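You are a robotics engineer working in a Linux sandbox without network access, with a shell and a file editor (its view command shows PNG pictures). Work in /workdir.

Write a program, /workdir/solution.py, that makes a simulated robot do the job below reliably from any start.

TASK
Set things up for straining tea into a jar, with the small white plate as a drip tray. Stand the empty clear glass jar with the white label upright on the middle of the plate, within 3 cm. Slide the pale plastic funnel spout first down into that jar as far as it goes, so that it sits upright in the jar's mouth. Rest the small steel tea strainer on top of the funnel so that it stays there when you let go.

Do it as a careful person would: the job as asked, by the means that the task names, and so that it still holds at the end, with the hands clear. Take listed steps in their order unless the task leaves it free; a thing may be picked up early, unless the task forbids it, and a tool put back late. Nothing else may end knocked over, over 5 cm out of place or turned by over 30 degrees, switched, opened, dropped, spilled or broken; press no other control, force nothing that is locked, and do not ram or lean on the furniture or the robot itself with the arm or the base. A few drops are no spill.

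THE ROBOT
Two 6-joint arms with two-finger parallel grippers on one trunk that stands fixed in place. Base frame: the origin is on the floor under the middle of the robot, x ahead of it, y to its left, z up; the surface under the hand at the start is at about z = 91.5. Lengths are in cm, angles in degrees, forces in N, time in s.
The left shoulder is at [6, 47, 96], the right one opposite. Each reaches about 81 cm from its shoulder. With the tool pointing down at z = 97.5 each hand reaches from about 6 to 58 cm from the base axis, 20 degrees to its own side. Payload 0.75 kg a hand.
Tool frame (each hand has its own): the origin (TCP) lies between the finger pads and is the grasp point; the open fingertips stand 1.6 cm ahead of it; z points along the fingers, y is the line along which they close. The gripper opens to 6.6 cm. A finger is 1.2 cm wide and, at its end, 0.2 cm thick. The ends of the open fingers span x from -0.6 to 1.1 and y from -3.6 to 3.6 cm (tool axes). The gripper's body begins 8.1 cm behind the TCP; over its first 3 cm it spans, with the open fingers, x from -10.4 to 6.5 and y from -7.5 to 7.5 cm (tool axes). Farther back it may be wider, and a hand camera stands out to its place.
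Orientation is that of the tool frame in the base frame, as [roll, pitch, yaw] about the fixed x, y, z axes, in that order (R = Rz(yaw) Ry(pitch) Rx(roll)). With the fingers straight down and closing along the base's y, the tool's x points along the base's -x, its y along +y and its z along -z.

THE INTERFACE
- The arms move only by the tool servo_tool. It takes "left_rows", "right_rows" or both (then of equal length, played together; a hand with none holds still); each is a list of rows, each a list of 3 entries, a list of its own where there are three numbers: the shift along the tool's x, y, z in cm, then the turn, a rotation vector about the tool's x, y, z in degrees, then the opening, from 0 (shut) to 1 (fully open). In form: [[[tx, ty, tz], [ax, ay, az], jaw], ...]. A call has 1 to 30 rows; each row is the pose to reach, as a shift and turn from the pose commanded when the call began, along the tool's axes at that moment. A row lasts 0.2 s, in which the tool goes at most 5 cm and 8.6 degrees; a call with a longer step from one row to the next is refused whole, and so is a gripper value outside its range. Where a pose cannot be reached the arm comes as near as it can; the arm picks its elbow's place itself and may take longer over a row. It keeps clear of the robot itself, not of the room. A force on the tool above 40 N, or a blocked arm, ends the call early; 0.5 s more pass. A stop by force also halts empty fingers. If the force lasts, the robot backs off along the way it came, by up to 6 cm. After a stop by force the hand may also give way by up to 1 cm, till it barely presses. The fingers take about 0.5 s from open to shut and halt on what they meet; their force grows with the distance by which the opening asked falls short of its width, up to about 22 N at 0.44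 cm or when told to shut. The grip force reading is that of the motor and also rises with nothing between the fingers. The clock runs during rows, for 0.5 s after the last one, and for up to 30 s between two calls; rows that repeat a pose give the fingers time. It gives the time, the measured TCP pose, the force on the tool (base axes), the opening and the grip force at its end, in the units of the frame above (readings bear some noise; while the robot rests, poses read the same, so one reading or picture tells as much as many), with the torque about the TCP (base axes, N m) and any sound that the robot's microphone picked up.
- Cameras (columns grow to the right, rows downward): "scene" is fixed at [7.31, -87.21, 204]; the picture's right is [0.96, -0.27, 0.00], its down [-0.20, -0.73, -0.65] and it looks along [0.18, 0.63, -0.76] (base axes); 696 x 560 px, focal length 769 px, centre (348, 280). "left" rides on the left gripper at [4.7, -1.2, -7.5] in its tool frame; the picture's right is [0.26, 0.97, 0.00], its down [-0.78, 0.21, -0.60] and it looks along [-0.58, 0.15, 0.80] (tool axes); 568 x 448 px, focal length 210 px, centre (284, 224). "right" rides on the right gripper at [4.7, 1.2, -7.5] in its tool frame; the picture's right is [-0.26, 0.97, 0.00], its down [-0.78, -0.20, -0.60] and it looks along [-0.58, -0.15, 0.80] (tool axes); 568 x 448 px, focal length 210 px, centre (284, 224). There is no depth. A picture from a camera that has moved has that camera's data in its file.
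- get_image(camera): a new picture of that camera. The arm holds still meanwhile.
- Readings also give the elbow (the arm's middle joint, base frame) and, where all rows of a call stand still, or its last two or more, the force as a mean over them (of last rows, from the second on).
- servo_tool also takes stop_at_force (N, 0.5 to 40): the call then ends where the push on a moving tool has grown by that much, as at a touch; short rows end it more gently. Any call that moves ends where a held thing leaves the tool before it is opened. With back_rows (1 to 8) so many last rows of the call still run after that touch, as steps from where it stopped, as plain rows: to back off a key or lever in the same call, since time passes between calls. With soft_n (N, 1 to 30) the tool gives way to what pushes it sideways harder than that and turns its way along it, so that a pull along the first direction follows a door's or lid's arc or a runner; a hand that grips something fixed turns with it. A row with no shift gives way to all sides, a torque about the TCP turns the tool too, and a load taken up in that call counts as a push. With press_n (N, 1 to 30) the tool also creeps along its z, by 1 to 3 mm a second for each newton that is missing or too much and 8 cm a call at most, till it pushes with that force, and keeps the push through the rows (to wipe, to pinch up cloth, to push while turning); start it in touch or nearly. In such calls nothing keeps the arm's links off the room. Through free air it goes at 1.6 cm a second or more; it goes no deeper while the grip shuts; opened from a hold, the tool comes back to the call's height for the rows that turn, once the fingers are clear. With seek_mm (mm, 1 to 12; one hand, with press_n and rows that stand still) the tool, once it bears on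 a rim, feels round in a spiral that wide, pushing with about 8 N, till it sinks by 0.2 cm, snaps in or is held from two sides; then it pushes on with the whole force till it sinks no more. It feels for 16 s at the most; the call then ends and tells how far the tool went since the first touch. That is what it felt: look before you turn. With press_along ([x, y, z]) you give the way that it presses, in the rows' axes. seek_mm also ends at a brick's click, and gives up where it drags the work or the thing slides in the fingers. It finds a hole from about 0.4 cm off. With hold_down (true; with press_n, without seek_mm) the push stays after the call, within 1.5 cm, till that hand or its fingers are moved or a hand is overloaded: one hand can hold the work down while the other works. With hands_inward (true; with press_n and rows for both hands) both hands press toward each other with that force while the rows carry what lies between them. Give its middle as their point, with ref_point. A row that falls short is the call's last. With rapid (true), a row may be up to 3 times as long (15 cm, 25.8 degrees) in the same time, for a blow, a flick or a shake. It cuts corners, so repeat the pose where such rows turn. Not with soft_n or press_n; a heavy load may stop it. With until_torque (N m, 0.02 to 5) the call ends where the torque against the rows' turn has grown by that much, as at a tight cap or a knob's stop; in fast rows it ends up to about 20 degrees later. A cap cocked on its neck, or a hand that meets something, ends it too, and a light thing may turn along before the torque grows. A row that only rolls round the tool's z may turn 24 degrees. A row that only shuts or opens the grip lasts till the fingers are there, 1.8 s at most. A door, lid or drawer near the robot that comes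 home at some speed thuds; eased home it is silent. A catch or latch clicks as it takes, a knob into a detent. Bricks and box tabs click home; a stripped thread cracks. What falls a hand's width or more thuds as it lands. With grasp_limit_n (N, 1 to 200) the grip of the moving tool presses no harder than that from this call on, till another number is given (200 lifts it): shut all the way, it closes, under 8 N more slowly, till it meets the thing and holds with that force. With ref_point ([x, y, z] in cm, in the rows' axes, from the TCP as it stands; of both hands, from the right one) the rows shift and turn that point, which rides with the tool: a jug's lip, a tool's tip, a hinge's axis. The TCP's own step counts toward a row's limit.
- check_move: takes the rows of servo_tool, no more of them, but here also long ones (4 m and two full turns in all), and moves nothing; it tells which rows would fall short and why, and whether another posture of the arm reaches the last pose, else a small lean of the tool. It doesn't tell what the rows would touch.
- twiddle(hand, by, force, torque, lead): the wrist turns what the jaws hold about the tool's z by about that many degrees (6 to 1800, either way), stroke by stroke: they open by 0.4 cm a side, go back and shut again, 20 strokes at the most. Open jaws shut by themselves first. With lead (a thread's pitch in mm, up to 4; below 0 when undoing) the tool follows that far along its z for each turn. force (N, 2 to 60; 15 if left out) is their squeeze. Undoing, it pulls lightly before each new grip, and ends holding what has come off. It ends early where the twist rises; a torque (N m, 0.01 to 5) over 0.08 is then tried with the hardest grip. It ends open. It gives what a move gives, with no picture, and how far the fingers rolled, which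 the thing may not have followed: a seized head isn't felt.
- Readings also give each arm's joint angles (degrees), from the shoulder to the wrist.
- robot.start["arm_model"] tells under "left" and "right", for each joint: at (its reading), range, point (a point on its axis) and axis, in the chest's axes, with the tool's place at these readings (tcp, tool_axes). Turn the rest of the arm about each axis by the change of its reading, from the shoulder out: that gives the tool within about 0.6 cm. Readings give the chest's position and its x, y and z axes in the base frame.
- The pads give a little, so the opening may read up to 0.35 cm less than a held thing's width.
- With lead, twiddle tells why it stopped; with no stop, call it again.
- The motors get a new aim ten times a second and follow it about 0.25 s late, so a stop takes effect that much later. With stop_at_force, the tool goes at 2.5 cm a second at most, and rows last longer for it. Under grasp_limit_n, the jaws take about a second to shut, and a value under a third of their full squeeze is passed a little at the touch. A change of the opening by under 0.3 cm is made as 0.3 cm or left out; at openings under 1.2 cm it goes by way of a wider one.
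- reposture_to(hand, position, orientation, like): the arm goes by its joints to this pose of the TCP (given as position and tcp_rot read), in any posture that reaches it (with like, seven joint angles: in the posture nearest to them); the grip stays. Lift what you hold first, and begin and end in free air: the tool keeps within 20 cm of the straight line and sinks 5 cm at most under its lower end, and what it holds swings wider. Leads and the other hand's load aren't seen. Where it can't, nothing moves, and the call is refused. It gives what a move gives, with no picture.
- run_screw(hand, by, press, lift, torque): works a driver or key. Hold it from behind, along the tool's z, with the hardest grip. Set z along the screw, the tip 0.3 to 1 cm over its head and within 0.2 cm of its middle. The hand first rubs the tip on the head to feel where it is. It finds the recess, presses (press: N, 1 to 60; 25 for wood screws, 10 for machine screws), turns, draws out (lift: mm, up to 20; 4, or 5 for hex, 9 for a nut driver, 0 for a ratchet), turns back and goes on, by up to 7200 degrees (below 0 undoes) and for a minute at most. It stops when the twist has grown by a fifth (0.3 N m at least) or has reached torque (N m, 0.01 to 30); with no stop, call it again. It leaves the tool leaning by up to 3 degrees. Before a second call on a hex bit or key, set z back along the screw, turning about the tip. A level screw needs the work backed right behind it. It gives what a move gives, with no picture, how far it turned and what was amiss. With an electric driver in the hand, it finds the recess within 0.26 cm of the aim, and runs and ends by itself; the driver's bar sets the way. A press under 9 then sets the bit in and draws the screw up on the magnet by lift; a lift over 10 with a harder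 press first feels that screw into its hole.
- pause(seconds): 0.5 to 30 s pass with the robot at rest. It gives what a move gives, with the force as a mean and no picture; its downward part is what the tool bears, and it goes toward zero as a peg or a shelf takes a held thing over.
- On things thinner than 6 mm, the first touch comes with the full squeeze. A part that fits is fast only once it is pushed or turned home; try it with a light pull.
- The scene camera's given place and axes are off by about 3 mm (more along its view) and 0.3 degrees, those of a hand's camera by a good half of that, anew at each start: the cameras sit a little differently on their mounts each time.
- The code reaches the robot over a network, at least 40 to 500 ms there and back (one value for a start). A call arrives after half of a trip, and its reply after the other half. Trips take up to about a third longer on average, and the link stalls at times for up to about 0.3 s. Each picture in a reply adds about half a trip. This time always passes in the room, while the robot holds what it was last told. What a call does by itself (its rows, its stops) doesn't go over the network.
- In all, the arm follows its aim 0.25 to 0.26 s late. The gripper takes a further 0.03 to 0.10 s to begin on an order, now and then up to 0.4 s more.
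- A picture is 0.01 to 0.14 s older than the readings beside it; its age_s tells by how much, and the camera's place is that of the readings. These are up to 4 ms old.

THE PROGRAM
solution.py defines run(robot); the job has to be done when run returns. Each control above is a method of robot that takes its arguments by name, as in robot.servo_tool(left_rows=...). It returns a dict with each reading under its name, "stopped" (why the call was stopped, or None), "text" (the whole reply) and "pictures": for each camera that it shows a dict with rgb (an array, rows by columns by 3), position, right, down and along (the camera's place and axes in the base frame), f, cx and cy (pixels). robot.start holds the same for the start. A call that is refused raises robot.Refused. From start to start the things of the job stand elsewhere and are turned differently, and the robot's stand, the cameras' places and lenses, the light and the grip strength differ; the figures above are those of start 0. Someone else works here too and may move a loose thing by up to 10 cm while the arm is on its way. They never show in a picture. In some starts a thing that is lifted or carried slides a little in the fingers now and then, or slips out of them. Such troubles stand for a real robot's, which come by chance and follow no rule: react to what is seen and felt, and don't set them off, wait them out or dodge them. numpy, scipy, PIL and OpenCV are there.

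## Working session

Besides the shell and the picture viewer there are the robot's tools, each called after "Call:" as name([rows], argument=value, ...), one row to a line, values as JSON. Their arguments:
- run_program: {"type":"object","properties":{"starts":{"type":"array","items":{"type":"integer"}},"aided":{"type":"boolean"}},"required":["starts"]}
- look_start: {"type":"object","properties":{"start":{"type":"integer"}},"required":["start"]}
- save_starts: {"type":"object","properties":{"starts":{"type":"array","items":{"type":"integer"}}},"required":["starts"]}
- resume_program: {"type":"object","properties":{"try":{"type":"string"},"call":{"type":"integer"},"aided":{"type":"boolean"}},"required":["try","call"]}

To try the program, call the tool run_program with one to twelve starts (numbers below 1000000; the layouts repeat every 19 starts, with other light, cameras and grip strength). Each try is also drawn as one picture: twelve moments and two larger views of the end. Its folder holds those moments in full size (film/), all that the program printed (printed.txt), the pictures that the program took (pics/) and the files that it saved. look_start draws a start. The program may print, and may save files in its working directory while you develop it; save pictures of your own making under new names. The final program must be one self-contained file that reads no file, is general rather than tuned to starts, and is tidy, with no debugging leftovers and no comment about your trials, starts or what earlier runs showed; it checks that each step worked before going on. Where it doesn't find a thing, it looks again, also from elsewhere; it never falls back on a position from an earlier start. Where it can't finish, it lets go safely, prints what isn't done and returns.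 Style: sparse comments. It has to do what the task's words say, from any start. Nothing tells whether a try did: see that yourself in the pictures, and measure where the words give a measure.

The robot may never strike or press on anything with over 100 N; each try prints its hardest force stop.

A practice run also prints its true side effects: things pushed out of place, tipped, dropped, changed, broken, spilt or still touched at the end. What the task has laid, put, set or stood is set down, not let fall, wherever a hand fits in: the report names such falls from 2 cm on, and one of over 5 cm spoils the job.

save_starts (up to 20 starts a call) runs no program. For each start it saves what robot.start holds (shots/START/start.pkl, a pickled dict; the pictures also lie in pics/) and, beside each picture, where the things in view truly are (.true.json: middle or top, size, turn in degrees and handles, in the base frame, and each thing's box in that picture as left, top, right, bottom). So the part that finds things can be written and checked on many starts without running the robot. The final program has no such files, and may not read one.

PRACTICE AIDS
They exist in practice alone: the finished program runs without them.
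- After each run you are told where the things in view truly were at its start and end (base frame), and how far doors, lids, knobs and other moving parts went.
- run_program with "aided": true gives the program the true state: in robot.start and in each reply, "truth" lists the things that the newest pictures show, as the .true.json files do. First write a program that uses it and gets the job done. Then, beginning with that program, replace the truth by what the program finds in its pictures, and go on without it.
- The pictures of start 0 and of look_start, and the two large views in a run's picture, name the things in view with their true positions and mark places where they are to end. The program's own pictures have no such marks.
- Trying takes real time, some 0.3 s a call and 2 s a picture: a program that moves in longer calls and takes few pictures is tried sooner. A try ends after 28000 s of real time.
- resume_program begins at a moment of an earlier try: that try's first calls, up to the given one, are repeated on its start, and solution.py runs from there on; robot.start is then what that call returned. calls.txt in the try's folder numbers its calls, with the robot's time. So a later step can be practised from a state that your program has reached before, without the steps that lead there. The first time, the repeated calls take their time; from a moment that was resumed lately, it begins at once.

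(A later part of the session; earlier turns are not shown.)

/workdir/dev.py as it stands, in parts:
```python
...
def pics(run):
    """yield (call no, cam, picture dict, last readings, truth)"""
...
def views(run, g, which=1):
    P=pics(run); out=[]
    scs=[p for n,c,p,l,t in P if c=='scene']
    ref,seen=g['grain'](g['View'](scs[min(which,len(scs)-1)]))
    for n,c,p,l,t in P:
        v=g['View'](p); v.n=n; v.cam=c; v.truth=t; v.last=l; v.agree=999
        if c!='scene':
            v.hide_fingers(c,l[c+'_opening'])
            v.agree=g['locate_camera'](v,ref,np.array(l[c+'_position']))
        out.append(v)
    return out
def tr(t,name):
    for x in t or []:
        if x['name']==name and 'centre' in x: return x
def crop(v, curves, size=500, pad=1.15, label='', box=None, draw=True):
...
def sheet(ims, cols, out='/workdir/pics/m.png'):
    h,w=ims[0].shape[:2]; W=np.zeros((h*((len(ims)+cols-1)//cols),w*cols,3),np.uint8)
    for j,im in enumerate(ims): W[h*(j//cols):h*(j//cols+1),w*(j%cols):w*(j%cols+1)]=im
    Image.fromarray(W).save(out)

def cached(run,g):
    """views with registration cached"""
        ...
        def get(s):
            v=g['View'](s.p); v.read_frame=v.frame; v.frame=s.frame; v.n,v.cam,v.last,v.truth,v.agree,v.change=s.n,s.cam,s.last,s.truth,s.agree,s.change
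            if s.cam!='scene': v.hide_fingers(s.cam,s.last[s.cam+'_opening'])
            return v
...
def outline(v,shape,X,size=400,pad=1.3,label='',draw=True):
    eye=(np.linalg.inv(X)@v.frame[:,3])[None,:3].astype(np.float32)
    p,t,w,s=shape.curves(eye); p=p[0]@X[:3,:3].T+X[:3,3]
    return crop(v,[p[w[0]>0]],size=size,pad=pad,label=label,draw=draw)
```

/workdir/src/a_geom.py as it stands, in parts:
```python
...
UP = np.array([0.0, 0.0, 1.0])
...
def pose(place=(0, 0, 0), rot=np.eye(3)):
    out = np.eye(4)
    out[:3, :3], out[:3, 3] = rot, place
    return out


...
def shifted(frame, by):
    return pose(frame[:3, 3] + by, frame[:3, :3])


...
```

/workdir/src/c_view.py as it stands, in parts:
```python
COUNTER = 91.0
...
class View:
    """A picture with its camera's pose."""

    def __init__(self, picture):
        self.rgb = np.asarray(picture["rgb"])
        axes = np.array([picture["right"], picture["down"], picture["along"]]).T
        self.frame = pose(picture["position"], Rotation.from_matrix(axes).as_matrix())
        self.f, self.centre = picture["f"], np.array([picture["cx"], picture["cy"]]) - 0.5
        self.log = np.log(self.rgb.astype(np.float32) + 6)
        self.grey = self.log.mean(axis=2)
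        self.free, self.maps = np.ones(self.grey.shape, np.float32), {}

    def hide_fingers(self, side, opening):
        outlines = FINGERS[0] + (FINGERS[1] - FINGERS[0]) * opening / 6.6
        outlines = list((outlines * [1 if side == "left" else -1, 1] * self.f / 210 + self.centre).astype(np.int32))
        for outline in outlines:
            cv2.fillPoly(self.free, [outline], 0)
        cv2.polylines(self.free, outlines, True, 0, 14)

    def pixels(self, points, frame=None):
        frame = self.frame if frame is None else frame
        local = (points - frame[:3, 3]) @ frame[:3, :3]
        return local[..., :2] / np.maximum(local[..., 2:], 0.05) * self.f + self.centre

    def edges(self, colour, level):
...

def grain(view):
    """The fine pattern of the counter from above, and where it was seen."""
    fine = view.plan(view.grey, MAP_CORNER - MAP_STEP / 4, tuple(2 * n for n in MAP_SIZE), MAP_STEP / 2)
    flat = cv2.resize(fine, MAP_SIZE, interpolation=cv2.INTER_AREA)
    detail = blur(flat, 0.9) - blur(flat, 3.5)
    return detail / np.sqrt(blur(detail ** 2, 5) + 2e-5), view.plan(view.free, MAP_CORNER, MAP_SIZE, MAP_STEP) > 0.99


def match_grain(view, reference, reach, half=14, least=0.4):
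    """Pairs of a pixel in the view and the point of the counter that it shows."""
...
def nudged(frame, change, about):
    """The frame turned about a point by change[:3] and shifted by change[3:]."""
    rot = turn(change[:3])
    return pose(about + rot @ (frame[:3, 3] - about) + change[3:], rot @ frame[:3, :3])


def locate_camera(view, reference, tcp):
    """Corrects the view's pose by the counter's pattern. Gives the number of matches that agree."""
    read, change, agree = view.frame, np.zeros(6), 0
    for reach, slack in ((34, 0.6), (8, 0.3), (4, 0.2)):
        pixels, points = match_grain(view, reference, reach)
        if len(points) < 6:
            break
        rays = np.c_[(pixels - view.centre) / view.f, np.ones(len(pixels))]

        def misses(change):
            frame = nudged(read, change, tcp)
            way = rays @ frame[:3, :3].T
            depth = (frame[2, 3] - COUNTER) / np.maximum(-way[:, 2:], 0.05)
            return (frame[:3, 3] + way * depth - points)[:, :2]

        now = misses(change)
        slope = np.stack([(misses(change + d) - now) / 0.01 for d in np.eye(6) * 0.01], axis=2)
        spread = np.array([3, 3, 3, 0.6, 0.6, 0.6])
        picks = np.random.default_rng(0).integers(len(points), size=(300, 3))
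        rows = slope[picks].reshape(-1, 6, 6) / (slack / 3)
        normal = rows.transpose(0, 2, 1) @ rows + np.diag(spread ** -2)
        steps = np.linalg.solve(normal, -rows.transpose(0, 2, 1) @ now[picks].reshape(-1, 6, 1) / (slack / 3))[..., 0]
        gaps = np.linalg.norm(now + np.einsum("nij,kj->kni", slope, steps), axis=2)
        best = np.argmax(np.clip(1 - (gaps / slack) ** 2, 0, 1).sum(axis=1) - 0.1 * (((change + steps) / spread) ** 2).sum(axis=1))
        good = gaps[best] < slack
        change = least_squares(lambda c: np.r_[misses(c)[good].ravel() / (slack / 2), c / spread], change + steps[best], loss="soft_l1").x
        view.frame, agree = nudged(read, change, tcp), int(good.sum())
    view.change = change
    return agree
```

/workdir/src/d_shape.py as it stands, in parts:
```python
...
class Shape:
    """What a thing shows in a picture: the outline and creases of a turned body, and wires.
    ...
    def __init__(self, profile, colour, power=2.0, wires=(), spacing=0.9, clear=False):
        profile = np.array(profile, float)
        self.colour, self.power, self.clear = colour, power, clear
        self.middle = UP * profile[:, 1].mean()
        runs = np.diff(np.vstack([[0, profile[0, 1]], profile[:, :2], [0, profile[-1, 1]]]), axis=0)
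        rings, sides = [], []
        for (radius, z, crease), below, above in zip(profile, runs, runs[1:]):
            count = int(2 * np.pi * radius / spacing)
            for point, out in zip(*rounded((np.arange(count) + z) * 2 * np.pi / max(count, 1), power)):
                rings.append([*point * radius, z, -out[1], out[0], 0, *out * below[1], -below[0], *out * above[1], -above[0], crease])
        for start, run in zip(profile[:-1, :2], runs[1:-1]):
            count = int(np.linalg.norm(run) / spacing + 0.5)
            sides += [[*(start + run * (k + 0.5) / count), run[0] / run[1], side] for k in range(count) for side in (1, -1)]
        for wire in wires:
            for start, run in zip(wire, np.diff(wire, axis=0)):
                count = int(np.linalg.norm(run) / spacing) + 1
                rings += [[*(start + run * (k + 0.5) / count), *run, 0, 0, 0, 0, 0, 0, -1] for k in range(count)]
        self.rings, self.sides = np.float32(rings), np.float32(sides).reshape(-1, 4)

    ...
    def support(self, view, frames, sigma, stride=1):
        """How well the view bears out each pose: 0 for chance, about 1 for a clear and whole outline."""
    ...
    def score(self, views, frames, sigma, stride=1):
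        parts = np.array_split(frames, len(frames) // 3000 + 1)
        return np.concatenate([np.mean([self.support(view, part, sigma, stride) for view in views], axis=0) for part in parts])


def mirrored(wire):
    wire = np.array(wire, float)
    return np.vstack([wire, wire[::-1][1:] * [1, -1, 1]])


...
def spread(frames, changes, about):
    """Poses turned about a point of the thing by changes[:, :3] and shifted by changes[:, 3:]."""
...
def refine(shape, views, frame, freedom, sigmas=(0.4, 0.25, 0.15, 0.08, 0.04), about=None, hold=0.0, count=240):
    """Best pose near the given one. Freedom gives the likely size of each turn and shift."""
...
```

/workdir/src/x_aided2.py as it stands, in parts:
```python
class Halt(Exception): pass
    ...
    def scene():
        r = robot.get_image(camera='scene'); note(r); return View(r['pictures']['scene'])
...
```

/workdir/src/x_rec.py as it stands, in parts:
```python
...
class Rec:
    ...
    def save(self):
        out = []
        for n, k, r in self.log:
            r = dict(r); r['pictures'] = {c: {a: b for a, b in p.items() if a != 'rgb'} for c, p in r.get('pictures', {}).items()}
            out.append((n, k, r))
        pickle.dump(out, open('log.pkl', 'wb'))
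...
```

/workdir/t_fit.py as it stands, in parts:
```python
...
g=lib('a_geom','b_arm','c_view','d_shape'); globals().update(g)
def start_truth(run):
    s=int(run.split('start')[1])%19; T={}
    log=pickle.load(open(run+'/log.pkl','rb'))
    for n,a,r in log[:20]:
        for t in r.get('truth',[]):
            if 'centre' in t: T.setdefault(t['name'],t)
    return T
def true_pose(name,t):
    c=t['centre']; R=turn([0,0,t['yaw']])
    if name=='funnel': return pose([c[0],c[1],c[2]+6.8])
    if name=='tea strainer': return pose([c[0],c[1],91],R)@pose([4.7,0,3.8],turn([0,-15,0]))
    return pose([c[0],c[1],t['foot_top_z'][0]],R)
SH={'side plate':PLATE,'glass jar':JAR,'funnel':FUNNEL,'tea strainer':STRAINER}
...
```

View /workdir/pics/m.png

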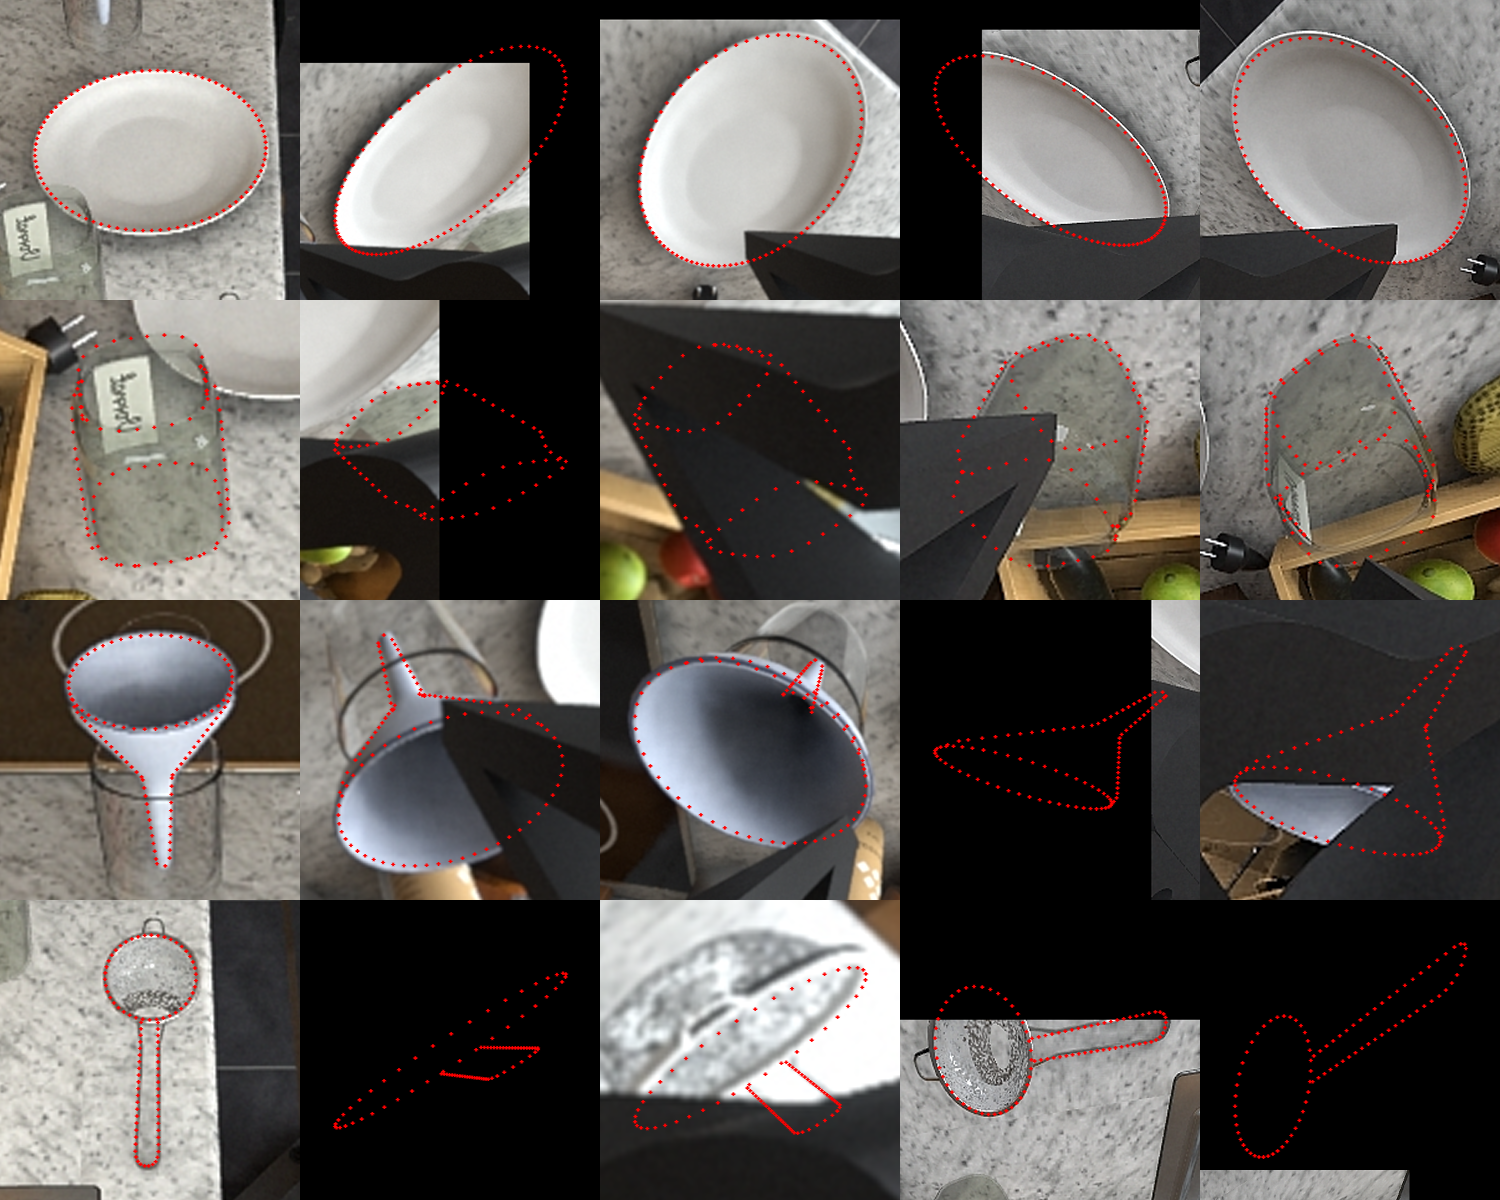

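```bash
cd /workdir && python3 - <<'E'
s=open('src/c_view.py').read()
i=s.index('def locate_camera')
s=s[:i]+'''ARM_ERROR, SCENE_ERROR = np.array([3, 3, 3, 0.6, 0.6, 0.6]), np.full(6, 0.3)


def locate_camera(view, reference):
    """Corrects a hand view's pose by the counter's pattern, and keeps the matches that agree."""
    for reach, slack in ((34, 0.6), (8, 0.3), (4, 0.2)):
        pixels, points = match_grain(view, reference, reach)
        view.matches = pixels[:0], points[:0]
        if len(points) < 6:
            return

        def misses(change):
            return (view.ground(pixels, change) - points)[:, :2]

        now = misses(view.change)
        slope = np.stack([(misses(view.change + d) - now) / 0.01 for d in np.eye(6) * 0.01], axis=2)
        picks = np.random.default_rng(0).integers(len(points), size=(300, 3))
        rows = slope[picks].reshape(-1, 6, 6) / (slack / 3)
        normal = rows.transpose(0, 2, 1) @ rows + np.diag(ARM_ERROR ** -2)
        steps = np.linalg.solve(normal, -rows.transpose(0, 2, 1) @ now[picks].reshape(-1, 6, 1) / (slack / 3))[..., 0]
        gaps = np.linalg.norm(now + np.einsum("nij,kj->kni", slope, steps), axis=2)
        odd = (((view.change + steps) / ARM_ERROR) ** 2).sum(axis=1)
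        best = np.argmax(np.clip(1 - (gaps / slack) ** 2, 0, 1).sum(axis=1) - 0.1 * odd)
        good = gaps[best] < slack
        view.correct(least_squares(lambda c: np.r_[misses(c)[good].ravel() / (slack / 2), c / ARM_ERROR],
                                   view.change + steps[best], loss="soft_l1").x)
        view.matches = pixels[good], points[good]


def level_scene(scene, views):
    """Corrects the scene camera's pose, so that it and the hands' cameras see one flat counter."""
    targets = [scene.pixels(view.matches[1]) for view in views]
    likely = np.vstack([SCENE_ERROR] + [ARM_ERROR * 2] * len(views)).ravel()

    def misses(changes):
        gaps = [(view.ground(view.matches[0], change) - scene.ground(target, changes[:6]))[:, :2].ravel()
                for view, target, change in zip(views, targets, changes[6:].reshape(-1, 6))]
        return np.r_[np.concatenate(gaps) / 0.07, changes / likely]

    changes = least_squares(misses, np.concatenate([view.change for view in [scene] + views]), loss="soft_l1", x_scale=likely).x
    for view, change in zip([scene] + views, changes.reshape(-1, 6)):
        view.correct(change)
'''
s=s.replace('''    def __init__(self, picture):
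''','''    def __init__(self, picture, pivot=None, change=np.zeros(6)):
''')
s=s.replace('''        self.frame = pose(picture["position"], Rotation.from_matrix(axes).as_matrix())
''','''        self.read = pose(picture["position"], Rotation.from_matrix(axes).as_matrix())
        self.pivot = self.read[:3, 3] if pivot is None else pivot
        self.correct(change)
''')
s=s.replace('''    def hide_fingers(''','''    def correct(self, change):
        self.change, self.frame = change, nudged(self.read, change, self.pivot)

    def hide_fingers(''')
s=s.replace('''    def pixels(self, points, frame=None):
        frame = self.frame if frame is None else frame
        local = (points - frame[:3, 3]) @ frame[:3, :3]
        return local[..., :2] / np.maximum(local[..., 2:], 0.05) * self.f + self.centre
''','''    def pixels(self, points):
        local = (points - self.frame[:3, 3]) @ self.frame[:3, :3]
        return local[..., :2] / np.maximum(local[..., 2:], 0.05) * self.f + self.centre

    def ground(self, pixels, change):
        """Where the pixels would lie on the counter with this correction of the pose."""
        frame = nudged(self.read, change, self.pivot)
        rays = np.c_[(pixels - self.centre) / self.f, np.ones(len(pixels))] @ frame[:3, :3].T
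        return frame[:3, 3] + rays * (frame[2, 3] - COUNTER) / np.maximum(-rays[:, 2:], 0.05)
''')
s=s.replace('''def grain(view):
    """The fine pattern of the counter from above, and where it was seen."""
''','''def grain(view):
    """The fine pattern of the counter from above, and where it was seen."""
''')
open('src/c_view.py','w').write(s)
E
cat > t_level.py <<'E'
from t_fit import *
def mk(a):
    n,c,p,l,t=a
    if c=='scene': return View(p)
    v=View(p,np.array(l[c+'_position'])); v.hide_fingers(c,l[c+'_opening']); return v
if __name__=='__main__':
  for run in sorted(glob.glob('runs/009_*')):
    P=pics(run)[3:8]; T=start_truth(run); V=[mk(a) for a in P]
    for it in range(3):
        ref,_=grain(V[0])
        for v in V[1:]: locate_camera(v,ref)
        o=[];ss=[]
        for n,sh in SH.items():
            X=true_pose(n,T[n]); Y,sc=refine(sh,V,X,[0,0,6,.7,.7,.2]); o.append((Y-X)[:3,3]); ss.append(sc)
        if it!=1: print(run[-1],[len(v.matches[0]) for v in V[1:]],V[0].change,*o,round(float(np.mean(ss)),3))
        t0=time.time(); level_scene(V[0],V[1:])
E
python3 t_level.py
```

```text
1 [152, 96, 114, 140] [0. 0. 0. 0. 0. 0.] [-0.07  0.95  0.02] [0.24 1.02 0.13] [ 0.07  0.78 -0.05] [ 0.06  1.35 -0.07] 0.5
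1 [145, 87, 107, 130] [-0.26 -0.07  0.11 -0.08 -0.06 -0.34] [-0.2  -0.03 -0.04] [-0.08 -0.11  0.08] [-0.14  0.08 -0.17] [-0.11  0.12 -0.12] 0.524
2 [56, 58, 116, 112] [0. 0. 0. 0. 0. 0.] [ 0.6  -1.42  0.09] [ 0.6  -0.94  0.12] [ 0.67 -1.61  0.28] [ 0.47 -0.65 -0.26] 0.544
2 [59, 56, 115, 107] [ 0.23 -0.1  -0.17 -0.12 -0.01 -0.22] [ 0.17 -0.25 -0.  ] [ 0.33 -0.2   0.01] [ 0.24 -0.3   0.22] [ 0.3   0.13 -0.26] 0.575
3 [169, 111, 109, 99] [0. 0. 0. 0. 0. 0.] [-0.5   0.08  0.03] [-0.13  0.02 -0.07] [-0.38  0.02 -0.13] [-0.46 -0.34  0.16] 0.591
3 [167, 126, 105, 101] [-0.01 -0.21  0.04  0.06  0.15 -0.72] [-0.51 -0.33 -0.02] [-0.26 -0.51 -0.15] [-0.47 -0.2  -0.27] [-0.34 -0.99  0.05] 0.595
4 [216, 95, 118, 120] [0. 0. 0. 0. 0. 0.] [ 0.07 -0.33 -0.03] [ 0.24 -0.41 -0.07] [-0.04 -0.31 -0.03] [ 0.06 -0.52 -0.16] 0.567
4 [219, 101, 118, 117] [ 0.41 -0.07  0.    0.01  0.06 -1.26] [-0.1  -0.25 -0.05] [ 0.08 -0.36 -0.11] [-0.28 -0.16 -0.25] [-0.06 -0.49 -0.15] 0.573
5 [191, 106, 160, 114] [0. 0. 0. 0. 0. 0.] [-0.23  0.23  0.03] [0.12 0.09 0.09] [-0.05  0.26 -0.14] [-0.05  0.37 -0.17] 0.571
5 [185, 124, 158, 116] [ 0.03 -0.03  0.    0.04  0.13 -0.8 ] [-0.44 -0.32 -0.06] [-0.17 -0.58 -0.05] [-0.48 -0.11 -0.3 ] [-0.15 -0.2  -0.21] 0.573
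6 [68, 67, 71, 100] [0. 0. 0. 0. 0. 0.] [-0.18 -0.24 -0.04] [-0.06 -0.27  0.03] [-0.37  0.01 -0.01] [ 0.11 -0.1  -0.21] 0.603
6 [72, 68, 65, 104] [ 0.23 -0.16  0.05 -0.04  0.07 -0.33] [-0.1   0.04 -0.05] [0.01 0.03 0.06] [-0.27  0.26 -0.1 ] [ 0.18  0.24 -0.19] 0.599
7 [193, 122, 133, 104] [0. 0. 0. 0. 0. 0.] [-0.17 -0.19 -0.04] [-0.02 -0.23 -0.11] [-0.05 -0.02 -0.19] [-0.04  0.04 -0.07] 0.601
7 [218, 106, 133, 104] [ 0.2   0.08 -0.09  0.09  0.06 -0.96] [-0.33 -0.63 -0.1 ] [-0.2  -0.75 -0.15] [-0.44 -0.37 -0.35] [-0.16 -0.46 -0.12] 0.598
8 [165, 85, 100, 103] [0. 0. 0. 0. 0. 0.] [-0.05 -0.21 -0.06] [ 0.09 -0.36  0.02] [-0.24 -0.34  0.11] [ 0.08  0.09 -0.12] 0.548
8 [206, 87, 101, 106] [ 0.49 -0.3   0.08  0.02  0.08 -2.43] [-0.34 -0.7  -0.13] [-0.23 -1.02  0.18] [-0.6  -0.46 -0.44] [-0.08 -0.71 -0.22] 0.533
9 [132, 91, 113, 161] [0. 0. 0. 0. 0. 0.] [ 0.1   0.19 -0.04] [0.28 0.06 0.11] [0.1  0.05 0.12] [ 0.27  0.42 -0.3 ] 0.622
9 [136, 96, 112, 151] [ 0.04  0.07  0.04  0.04 -0.1  -0.28] [ 0.07  0.36 -0.04] [0.23 0.16 0.04] [-0.04  0.37 -0.02] [ 0.2   0.5  -0.31] 0.627
```

```bash
cd /workdir && python3 - <<'E'
s=open('src/c_view.py').read()
s=s.replace('''        gaps = [(view.ground(view.matches[0], change) - scene.ground(target, changes[:6]))[:, :2].ravel()
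                for view, target, change in zip(views, targets, changes[6:].reshape(-1, 6))]
        return np.r_[np.concatenate(gaps) / 0.07, changes / likely]
''','''        scene.correct(changes[:6])
        points = [view.ground(view.matches[0], change) for view, change in zip(views, changes[6:].reshape(-1, 6))]
        return np.r_[(scene.pixels(np.vstack(points)) - targets).ravel() / 0.35, changes / likely]
''')
s=s.replace("targets = [scene.pixels(view.matches[1]) for view in views]","targets = scene.pixels(np.vstack([view.matches[1] for view in views]))")
open('src/c_view.py','w').write(s)
E
python3 t_level.py | awk 'NR%2==0'
```

```text
1 [147, 85, 109, 129] [-0.24 -0.12  0.11 -0.09 -0.11 -0.07] [-0.13  0.2  -0.01] [0.05 0.17 0.08] [-0.01  0.24 -0.11] [-0.07  0.44 -0.11] 0.517
2 [51, 56, 116, 104] [ 0.19  0.02 -0.14 -0.1   0.05 -0.08] [ 0.05 -0.46 -0.01] [ 0.23 -0.37 -0.04] [ 0.18 -0.54  0.22] [ 0.17 -0.02 -0.25] 0.558
3 [204, 130, 107, 98] [ 0.16 -0.33  0.05 -0.04 -0.05 -0.08] [-0.01  0.52  0.06] [0.36 0.76 0.12] [ 0.15  0.42 -0.08] [0.08 0.51 0.07] 0.56
4 [232, 99, 122, 126] [ 0.51 -0.15  0.02 -0.09 -0.13 -0.13] [0.36 0.59 0.08] [0.57 0.97 0.19] [0.23 0.49 0.03] [ 0.36  0.88 -0.09] 0.543
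5 [197, 111, 167, 117] [ 0.15 -0.05  0.01 -0.03 -0.04 -0.08] [-0.17  0.53  0.04] [0.25 0.49 0.14] [ 0.06  0.49 -0.11] [ 0.09  0.82 -0.17] 0.557
6 [71, 66, 68, 100] [ 0.19 -0.13  0.04 -0.02  0.02  0.01] [-0.13  0.21 -0.04] [ 0.04  0.25 -0.01] [-0.27  0.37 -0.03] [ 0.14  0.49 -0.19] 0.594
7 [191, 124, 135, 110] [ 0.18  0.07 -0.07  0.05 -0.03  0.03] [-0.09  0.22 -0.01] [ 0.13  0.22 -0.04] [ 0.13  0.26 -0.16] [ 0.11  0.54 -0.05] 0.593
8 [220, 93, 106, 113] [ 0.53 -0.37  0.08 -0.13 -0.26 -0.28] [ 0.65  0.72 -0.21] [0.71 0.99 0.  ] [0.32 0.41 0.11] [ 0.55  1.29 -0.06] 0.51
9 [130, 93, 118, 158] [-0.02  0.06  0.04  0.04 -0.04  0.02] [ 0.08  0.12 -0.07] [0.25 0.   0.1 ] [ 0.08 -0.03  0.12] [ 0.21  0.35 -0.29] 0.614
```

```bash
cd /workdir && python3 - <<'E'
s=open('src/c_view.py').read()
s=s[:s.index('\n\ndef level_scene')]
s=s.replace("ARM_ERROR, SCENE_ERROR = np.array([3, 3, 3, 0.6, 0.6, 0.6]), np.full(6, 0.3)","ARM_ERROR = np.array([3, 3, 3, 0.6, 0.6, 0.6])")
open('src/c_view.py','w').write(s)
s=open('dev.py').read()
s=s.replace("""        v=g['View'](p); v.n=n;""","""        v=g['View'](p,None if c=='scene' else np.array(l[c+'_position'])); v.n=n;""")
s=s.replace("v.agree=g['locate_camera'](v,ref,np.array(l[c+'_position']))","g['locate_camera'](v,ref); v.agree=len(v.matches[0])")
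open('dev.py','w').write(s)
E
cat > t_par.py <<'E'
from t_fit import *
from scipy.optimize import minimize
def still_views(run,name,cams,most=4):
    A=cached(run,g); T=start_truth(run); c0=np.array(T[name]['centre']); X=true_pose(name,T[name]); out=[]
    for a in A[3:]:
        t=tr(a.truth,name)
        if t is not None and np.linalg.norm(np.array(t['centre'])-c0)>.15: break
        if a.cam in cams and a.agree>30:
            v=a.get(); s=max(SH[name].support(v,spread(X,np.c_[np.zeros((200,3)),np.random.randn(200,2)*.4,np.zeros(200)],np.zeros(3)),.15))
            if s>.4: out.append((np.linalg.norm(v.frame[:3,3]-c0),v))
    out.sort(key=lambda a:a[0]); return X,[v for d,v in out[:most]]
MK={'glass jar':(lambda p:Shape([(p[0],0,.3),(p[1],p[2],0),(p[3],p[4],0),(p[5],p[6],0),(p[7],p[8],.8)],JAR.colour,power=p[9],clear=True,spacing=.3),[3.8,4.2,.5,4.2,8.4,3.55,10,3.55,11.4,3.4],['left']),
 'funnel':(lambda p:Shape([(p[0],-13.6,0),(p[1],p[2],0),(p[3],p[4],0),(p[5],0,-1)],FUNNEL.colour,spacing=.25),[.4,.9,-6.8,4.6,-.8,4.75],['right']),
 'side plate':(lambda p:Shape([(p[0],p[1],-1)],PLATE.colour,spacing=.5),[9.9,2],['left','right']),
 'tea strainer':(lambda p:Shape([(p[0],0,-1)],STRAINER.colour,spacing=.25,wires=[mirrored([(-3.3,p[1],p[2]),(-8,p[3],p[4]),(p[5],p[6],p[7]),(p[8],p[9],p[7]),(p[10],0,p[7])]),mirrored([(3.3,p[11],p[12]),(p[13],p[14],p[15]),(p[13]+.3,0,p[15])])]),[3.35,.6,0,.7,0,-13.2,.8,0,-13.8,.55,-14,.7,0,4.5,.5,0],['left'])}
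name=sys.argv[1]; mkf,p,cams=MK[name]; p=np.array(p,float)
D=[list(still_views(f'runs/009_start{s}',name,cams)) for s in (3,4,5,6,7,8,9)]; D=[d for d in D if len(d[1])>1]
print([len(d[1]) for d in D])
for it in range(4):
    sh=mkf(p)
    for d in D: d[0],sc=refine(sh,d[1],d[0],[0,0,3,.4,.4,0] if name!='tea strainer' else [0,0,2,.4,.4,0],sigmas=(.2,.1,.04),count=120)
    f=lambda q:-np.mean([mkf(q).score(d[1],d[0][None],.06)[0] for d in D]) if 0 else -(lambda s:np.mean([s.score(d[1],d[0][None],.06)[0] for d in D]))(mkf(q))
    for k in range(len(p)):
        ds=np.linspace(-.3,.3,13)*(1 if it<2 else .5); p[k]+=ds[np.argmin([f(p+d*np.eye(len(p))[k]) for d in ds])]
    print(p,f(p))
sh=mkf(p)
sheet([outline(v,sh,d[0],400,draw=dr) for d in D[1:3] for dr in (0,1) for v in (d[1]*2)[:4]][:12],4,f'pics/par_{name.split()[-1]}.png')
E
(python3 t_par.py 'glass jar' > /tmp/a.txt; python3 t_par.py 'side plate' >> /tmp/a.txt) & (python3 t_par.py funnel; python3 t_par.py 'tea strainer'); wait; cat /tmp/a.txt
```

```text
[4, 4, 4, 3, 4, 4, 3]
[ 0.35  0.9  -6.85  4.6  -0.8   4.85] -0.8626443
[ 0.35  0.85 -7.    4.3  -0.8   4.85] -0.885794
[ 0.35  0.85 -7.    4.3  -0.8   4.88] -0.89754593
[ 0.35  0.85 -7.    4.3  -0.8   4.88] -0.8987907
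[4, 4, 4, 4, 4, 3, 4]
[  3.35   0.75  -0.25   0.65  -0.1  -13.1    0.8    0.05 -13.8    0.6  -14.     1.    -0.05   4.4    0.55  -0.15] -0.6392841
[  3.35   0.8   -0.25   0.65  -0.15 -13.35   0.8   -0.   -13.8    0.6  -14.1    1.    -0.05   4.45   0.6   -0.15] -0.6448515
[  3.35   0.8   -0.25   0.65  -0.18 -13.35   0.8   -0.   -13.8    0.63 -14.1    0.97  -0.03   4.48   0.58  -0.15] -0.6469892
[  3.35   0.8   -0.25   0.65  -0.2  -13.35   0.8   -0.   -13.8    0.63 -14.12   0.97  -0.03   4.48   0.58  -0.15] -0.647201
[4, 4, 4, 4, 4, 2]
[4, 4, 4, 4, 4, 4, 4]
[9.95 2.05] -0.7631798
[9.95 2.05] -0.7806357
[9.95 2.05] -0.77882576
[9.95 2.05] -0.78007126Traceback (most recent call last):
  File "/workdir/t_par.py", line 21, in <module>
    for d in D: d[0],sc=refine(sh,d[1],d[0],[0,0,3,.4,.4,0] if name!='tea strainer' else [0,0,2,.4,.4,0],sigmas=(.2,.1,.04),count=120)
                        ~~~~~~^^^^^^^^^^^^^^^^^^^^^^^^^^^^^^^^^^^^^^^^^^^^^^^^^^^^^^^^^^^^^^^^^^^^^^^^^^^^^^^^^^^^^^^^^^^^^^^^^^^^^^^^
  File "d_shape", line 105, in refine
  File "d_shape", line 73, in score
  File "d_shape", line 67, in support
cv2.error: OpenCV(4.12.0) /io/opencv/modules/imgproc/src/imgwarp.cpp:1821: error: (-215:Assertion failed) ((map1.type() == CV_32FC2 || map1.type() == CV_16SC2) && map2.empty()) || (map1.type() == CV_32FC1 && map2.type() == CV_32FC1) in function 'remap'
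```

```bash
cd /workdir && sed -i 's/self.colour, self.power, self.clear = colour, power, clear/self.colour, self.power, self.clear = colour, float(power), clear/' src/d_shape.py && python3 t_par.py 'glass jar' && python3 - <<'E'
from PIL import Image
ims=[Image.open(f'/workdir/pics/par_{n}.png').crop((0,0,1600,800)) for n in ('jar','funnel')]
W=Image.new('RGB',(1600,1600))
for i,m in enumerate(ims): W.paste(m,(0,800*i))
W.resize((1400,1400)).save('/workdir/pics/m.png')
E
```

```text
[4, 4, 4, 4, 4, 2]
[ 3.95  4.15  0.45  4.15  8.4   3.8   9.95  3.5  11.4   3.4 ] -0.8223396
[ 3.9   4.15  0.45  4.1   8.7   3.8  10.05  3.5  11.45  3.35] -0.8693873
[ 3.92  4.15  0.45  4.1   8.7   3.8  10.05  3.5  11.48  3.27] -0.88617605
[ 3.92  4.15  0.45  4.1   8.7   3.8  10.05  3.48 11.5   3.25] -0.892663
```

View /workdir/pics/m.png

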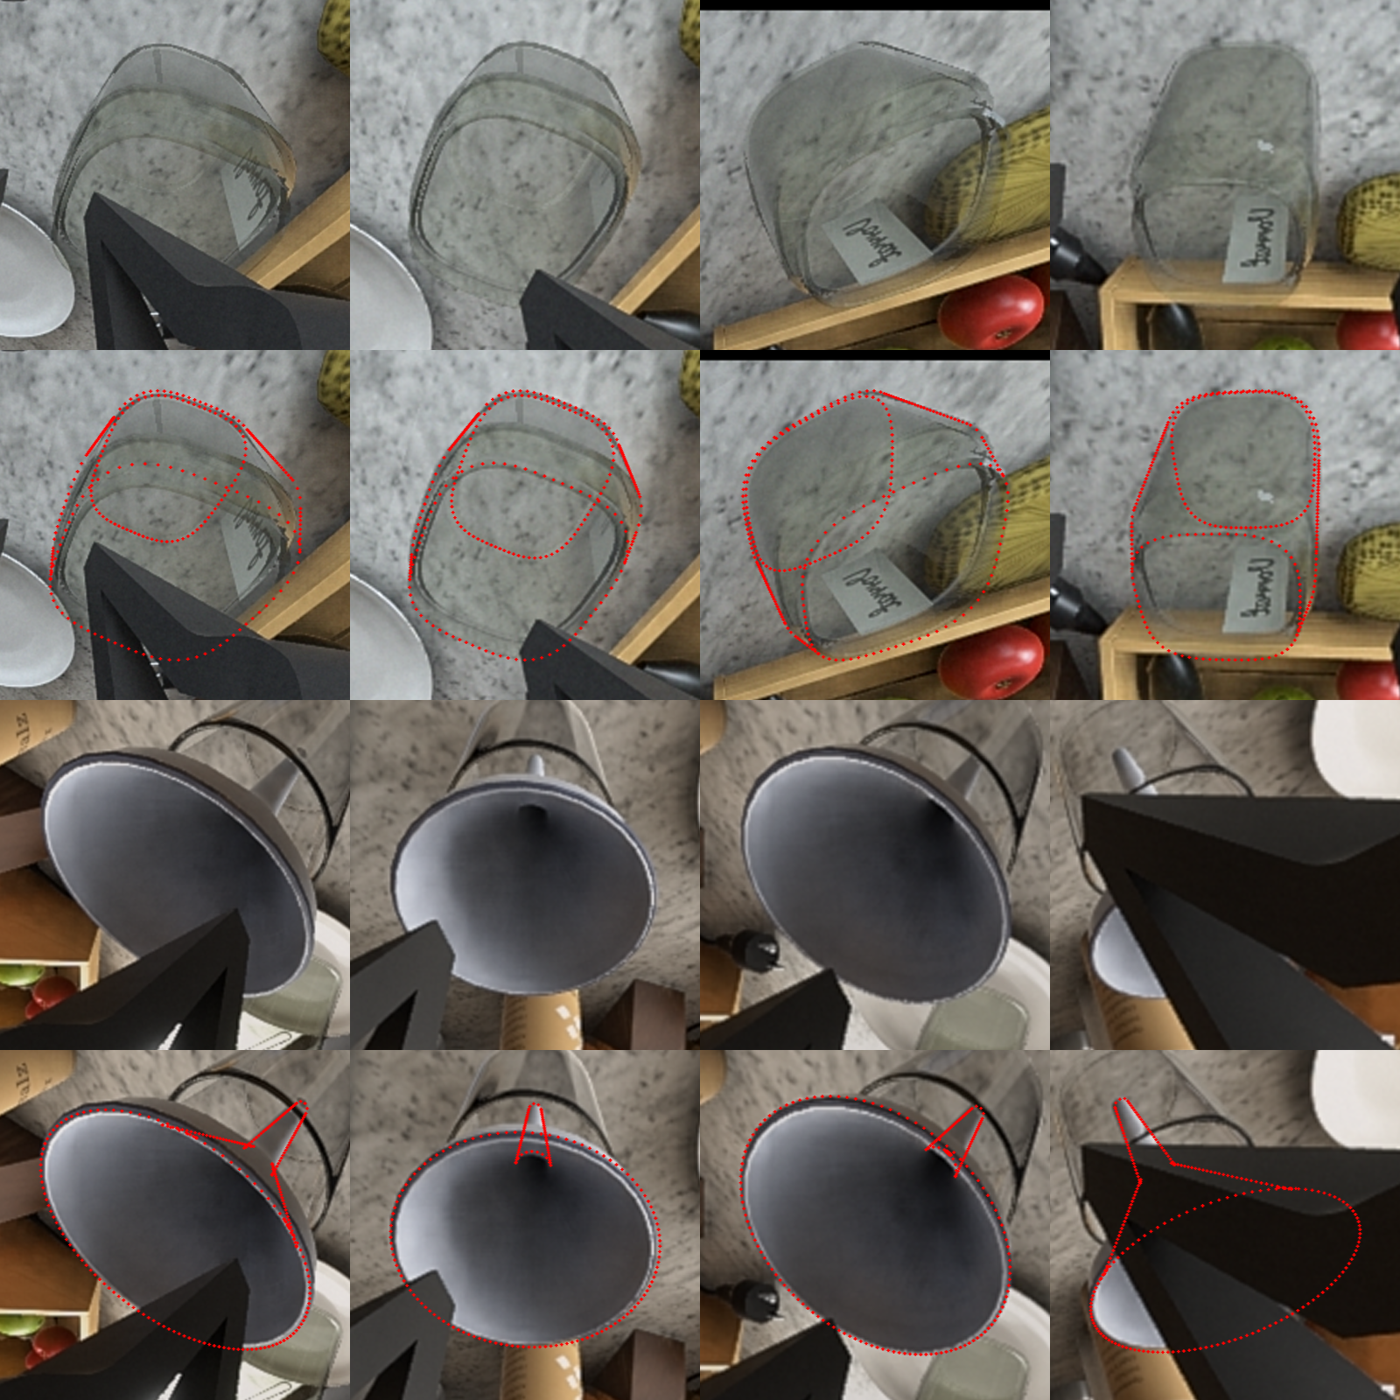

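View /workdir/pics/par_strainer.png

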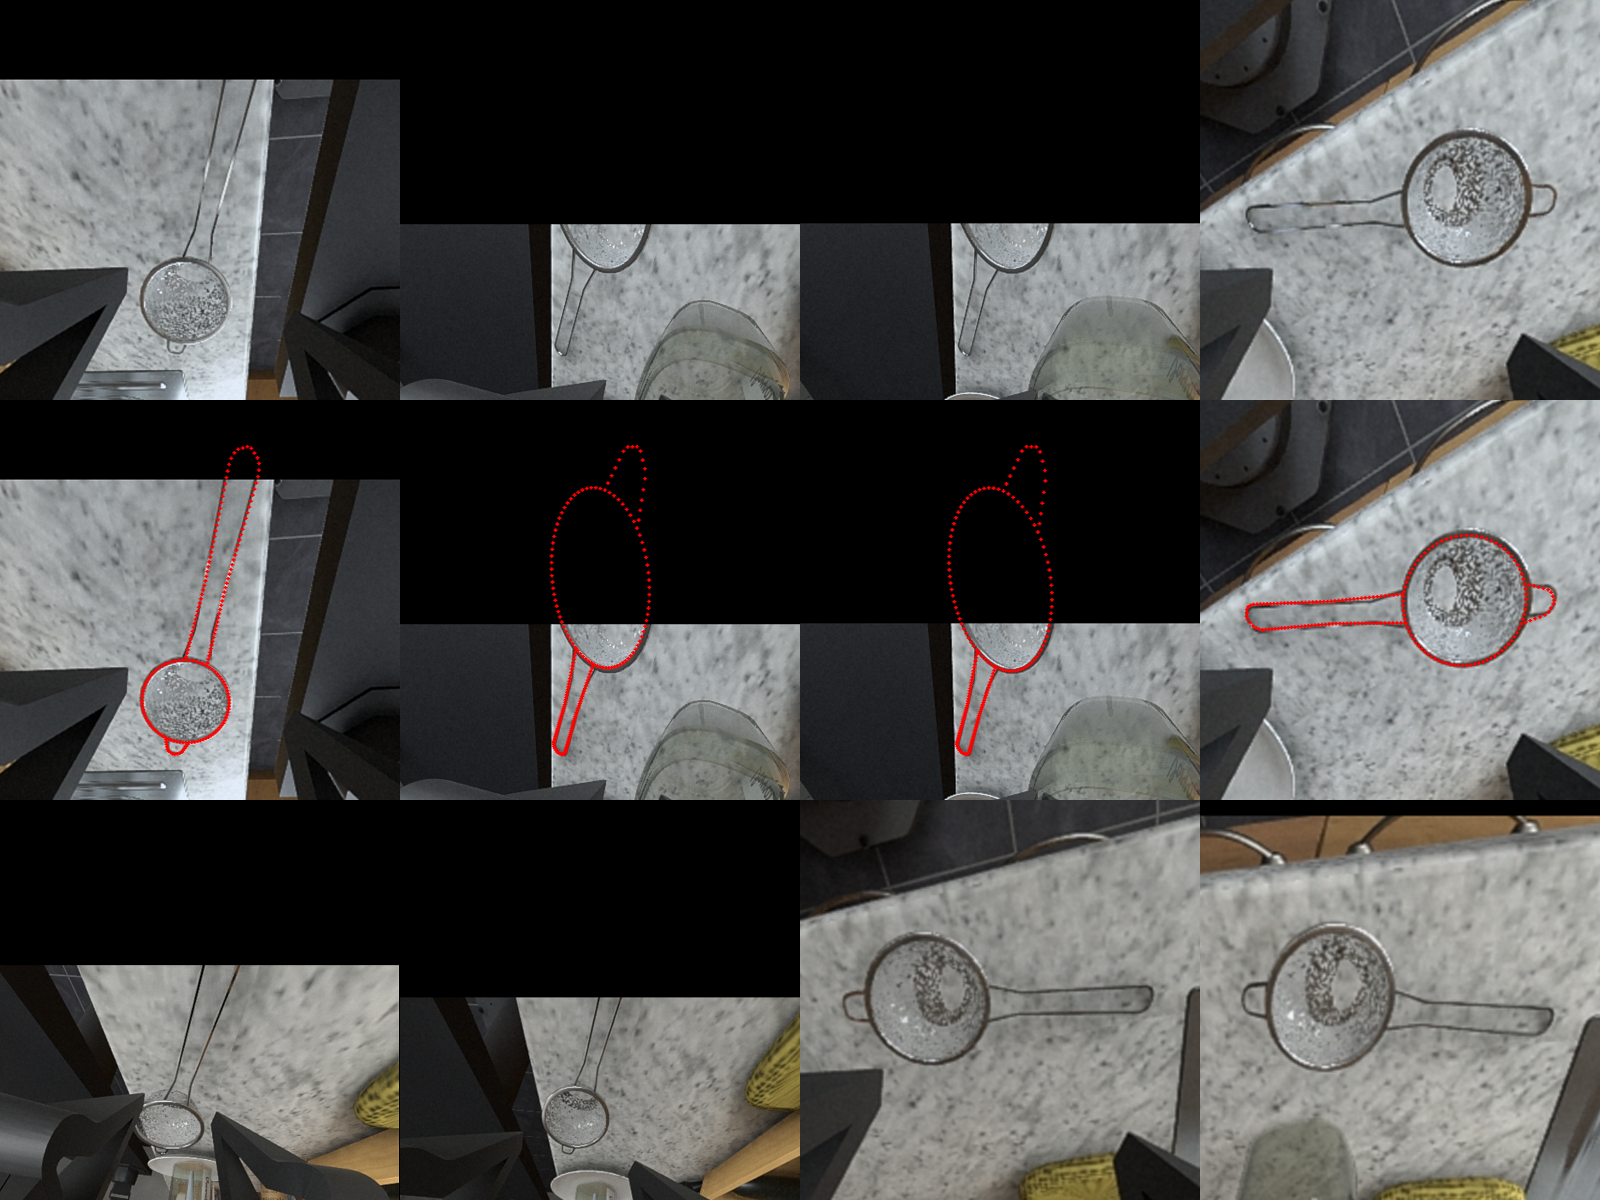

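```bash
cd /workdir && cat > t_ring.py <<'E'
import sys; sys.argv=['','']
src=open('t_par.py').read().split("name=sys.argv[1]")[0]; exec(src)
ims=[]
for name,p,rs,zs,pw in (('glass jar',[3.92,4.15,.45,4.1,8.7,3.8,10.05,3.48,11.5,3.25],np.arange(2.6,4.6,.05),np.arange(12.2,7.5,-.08),3.25),('funnel',[.35,.85,-7,4.55,-.8,4.8],np.arange(3.6,5.6,.05),np.arange(.8,-3.9,-.08),2)):
    mkf,_,cams=MK[name]; sh=mkf(p)
    D=[list(still_views(f'runs/009_start{s}',name,cams)) for s in (3,4,5,6,7,8,9)]; D=[d for d in D if len(d[1])>1]
    for d in D: d[0],sc=refine(sh,d[1],d[0],[0,0,3,.4,.4,0],sigmas=(.2,.1,.04),count=120)
    M=np.zeros((len(zs),len(rs)))
    for j,r in enumerate(rs):
        s=Shape([(r,0,-1)],(0.,0.,0.),power=pw,spacing=.4)
        for d in D:
            M[:,j]+=s.score(d[1],np.array([shifted(d[0],UP*z) for z in zs]),.02)/len(D)
    im=cv2.applyColorMap(np.uint8(np.clip(M/M.max(),0,1)*255),cv2.COLORMAP_JET)[...,::-1]; im=cv2.resize(im,None,fx=10,fy=12,interpolation=0).copy()
    for j in range(0,len(rs),4): cv2.putText(im,f'{rs[j]:.1f}',(j*10,12),0,.4,(255,255,255))
    for i in range(5,len(zs),5): cv2.putText(im,f'{zs[i]:.1f}',(0,i*12+10),0,.4,(255,255,255))
    ims.append(im[:700,:400]); print(M.max())
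sheet(ims,2)
E
python3 t_ring.py
```

```text
0.4257812649011612
0.6581183820962906
```

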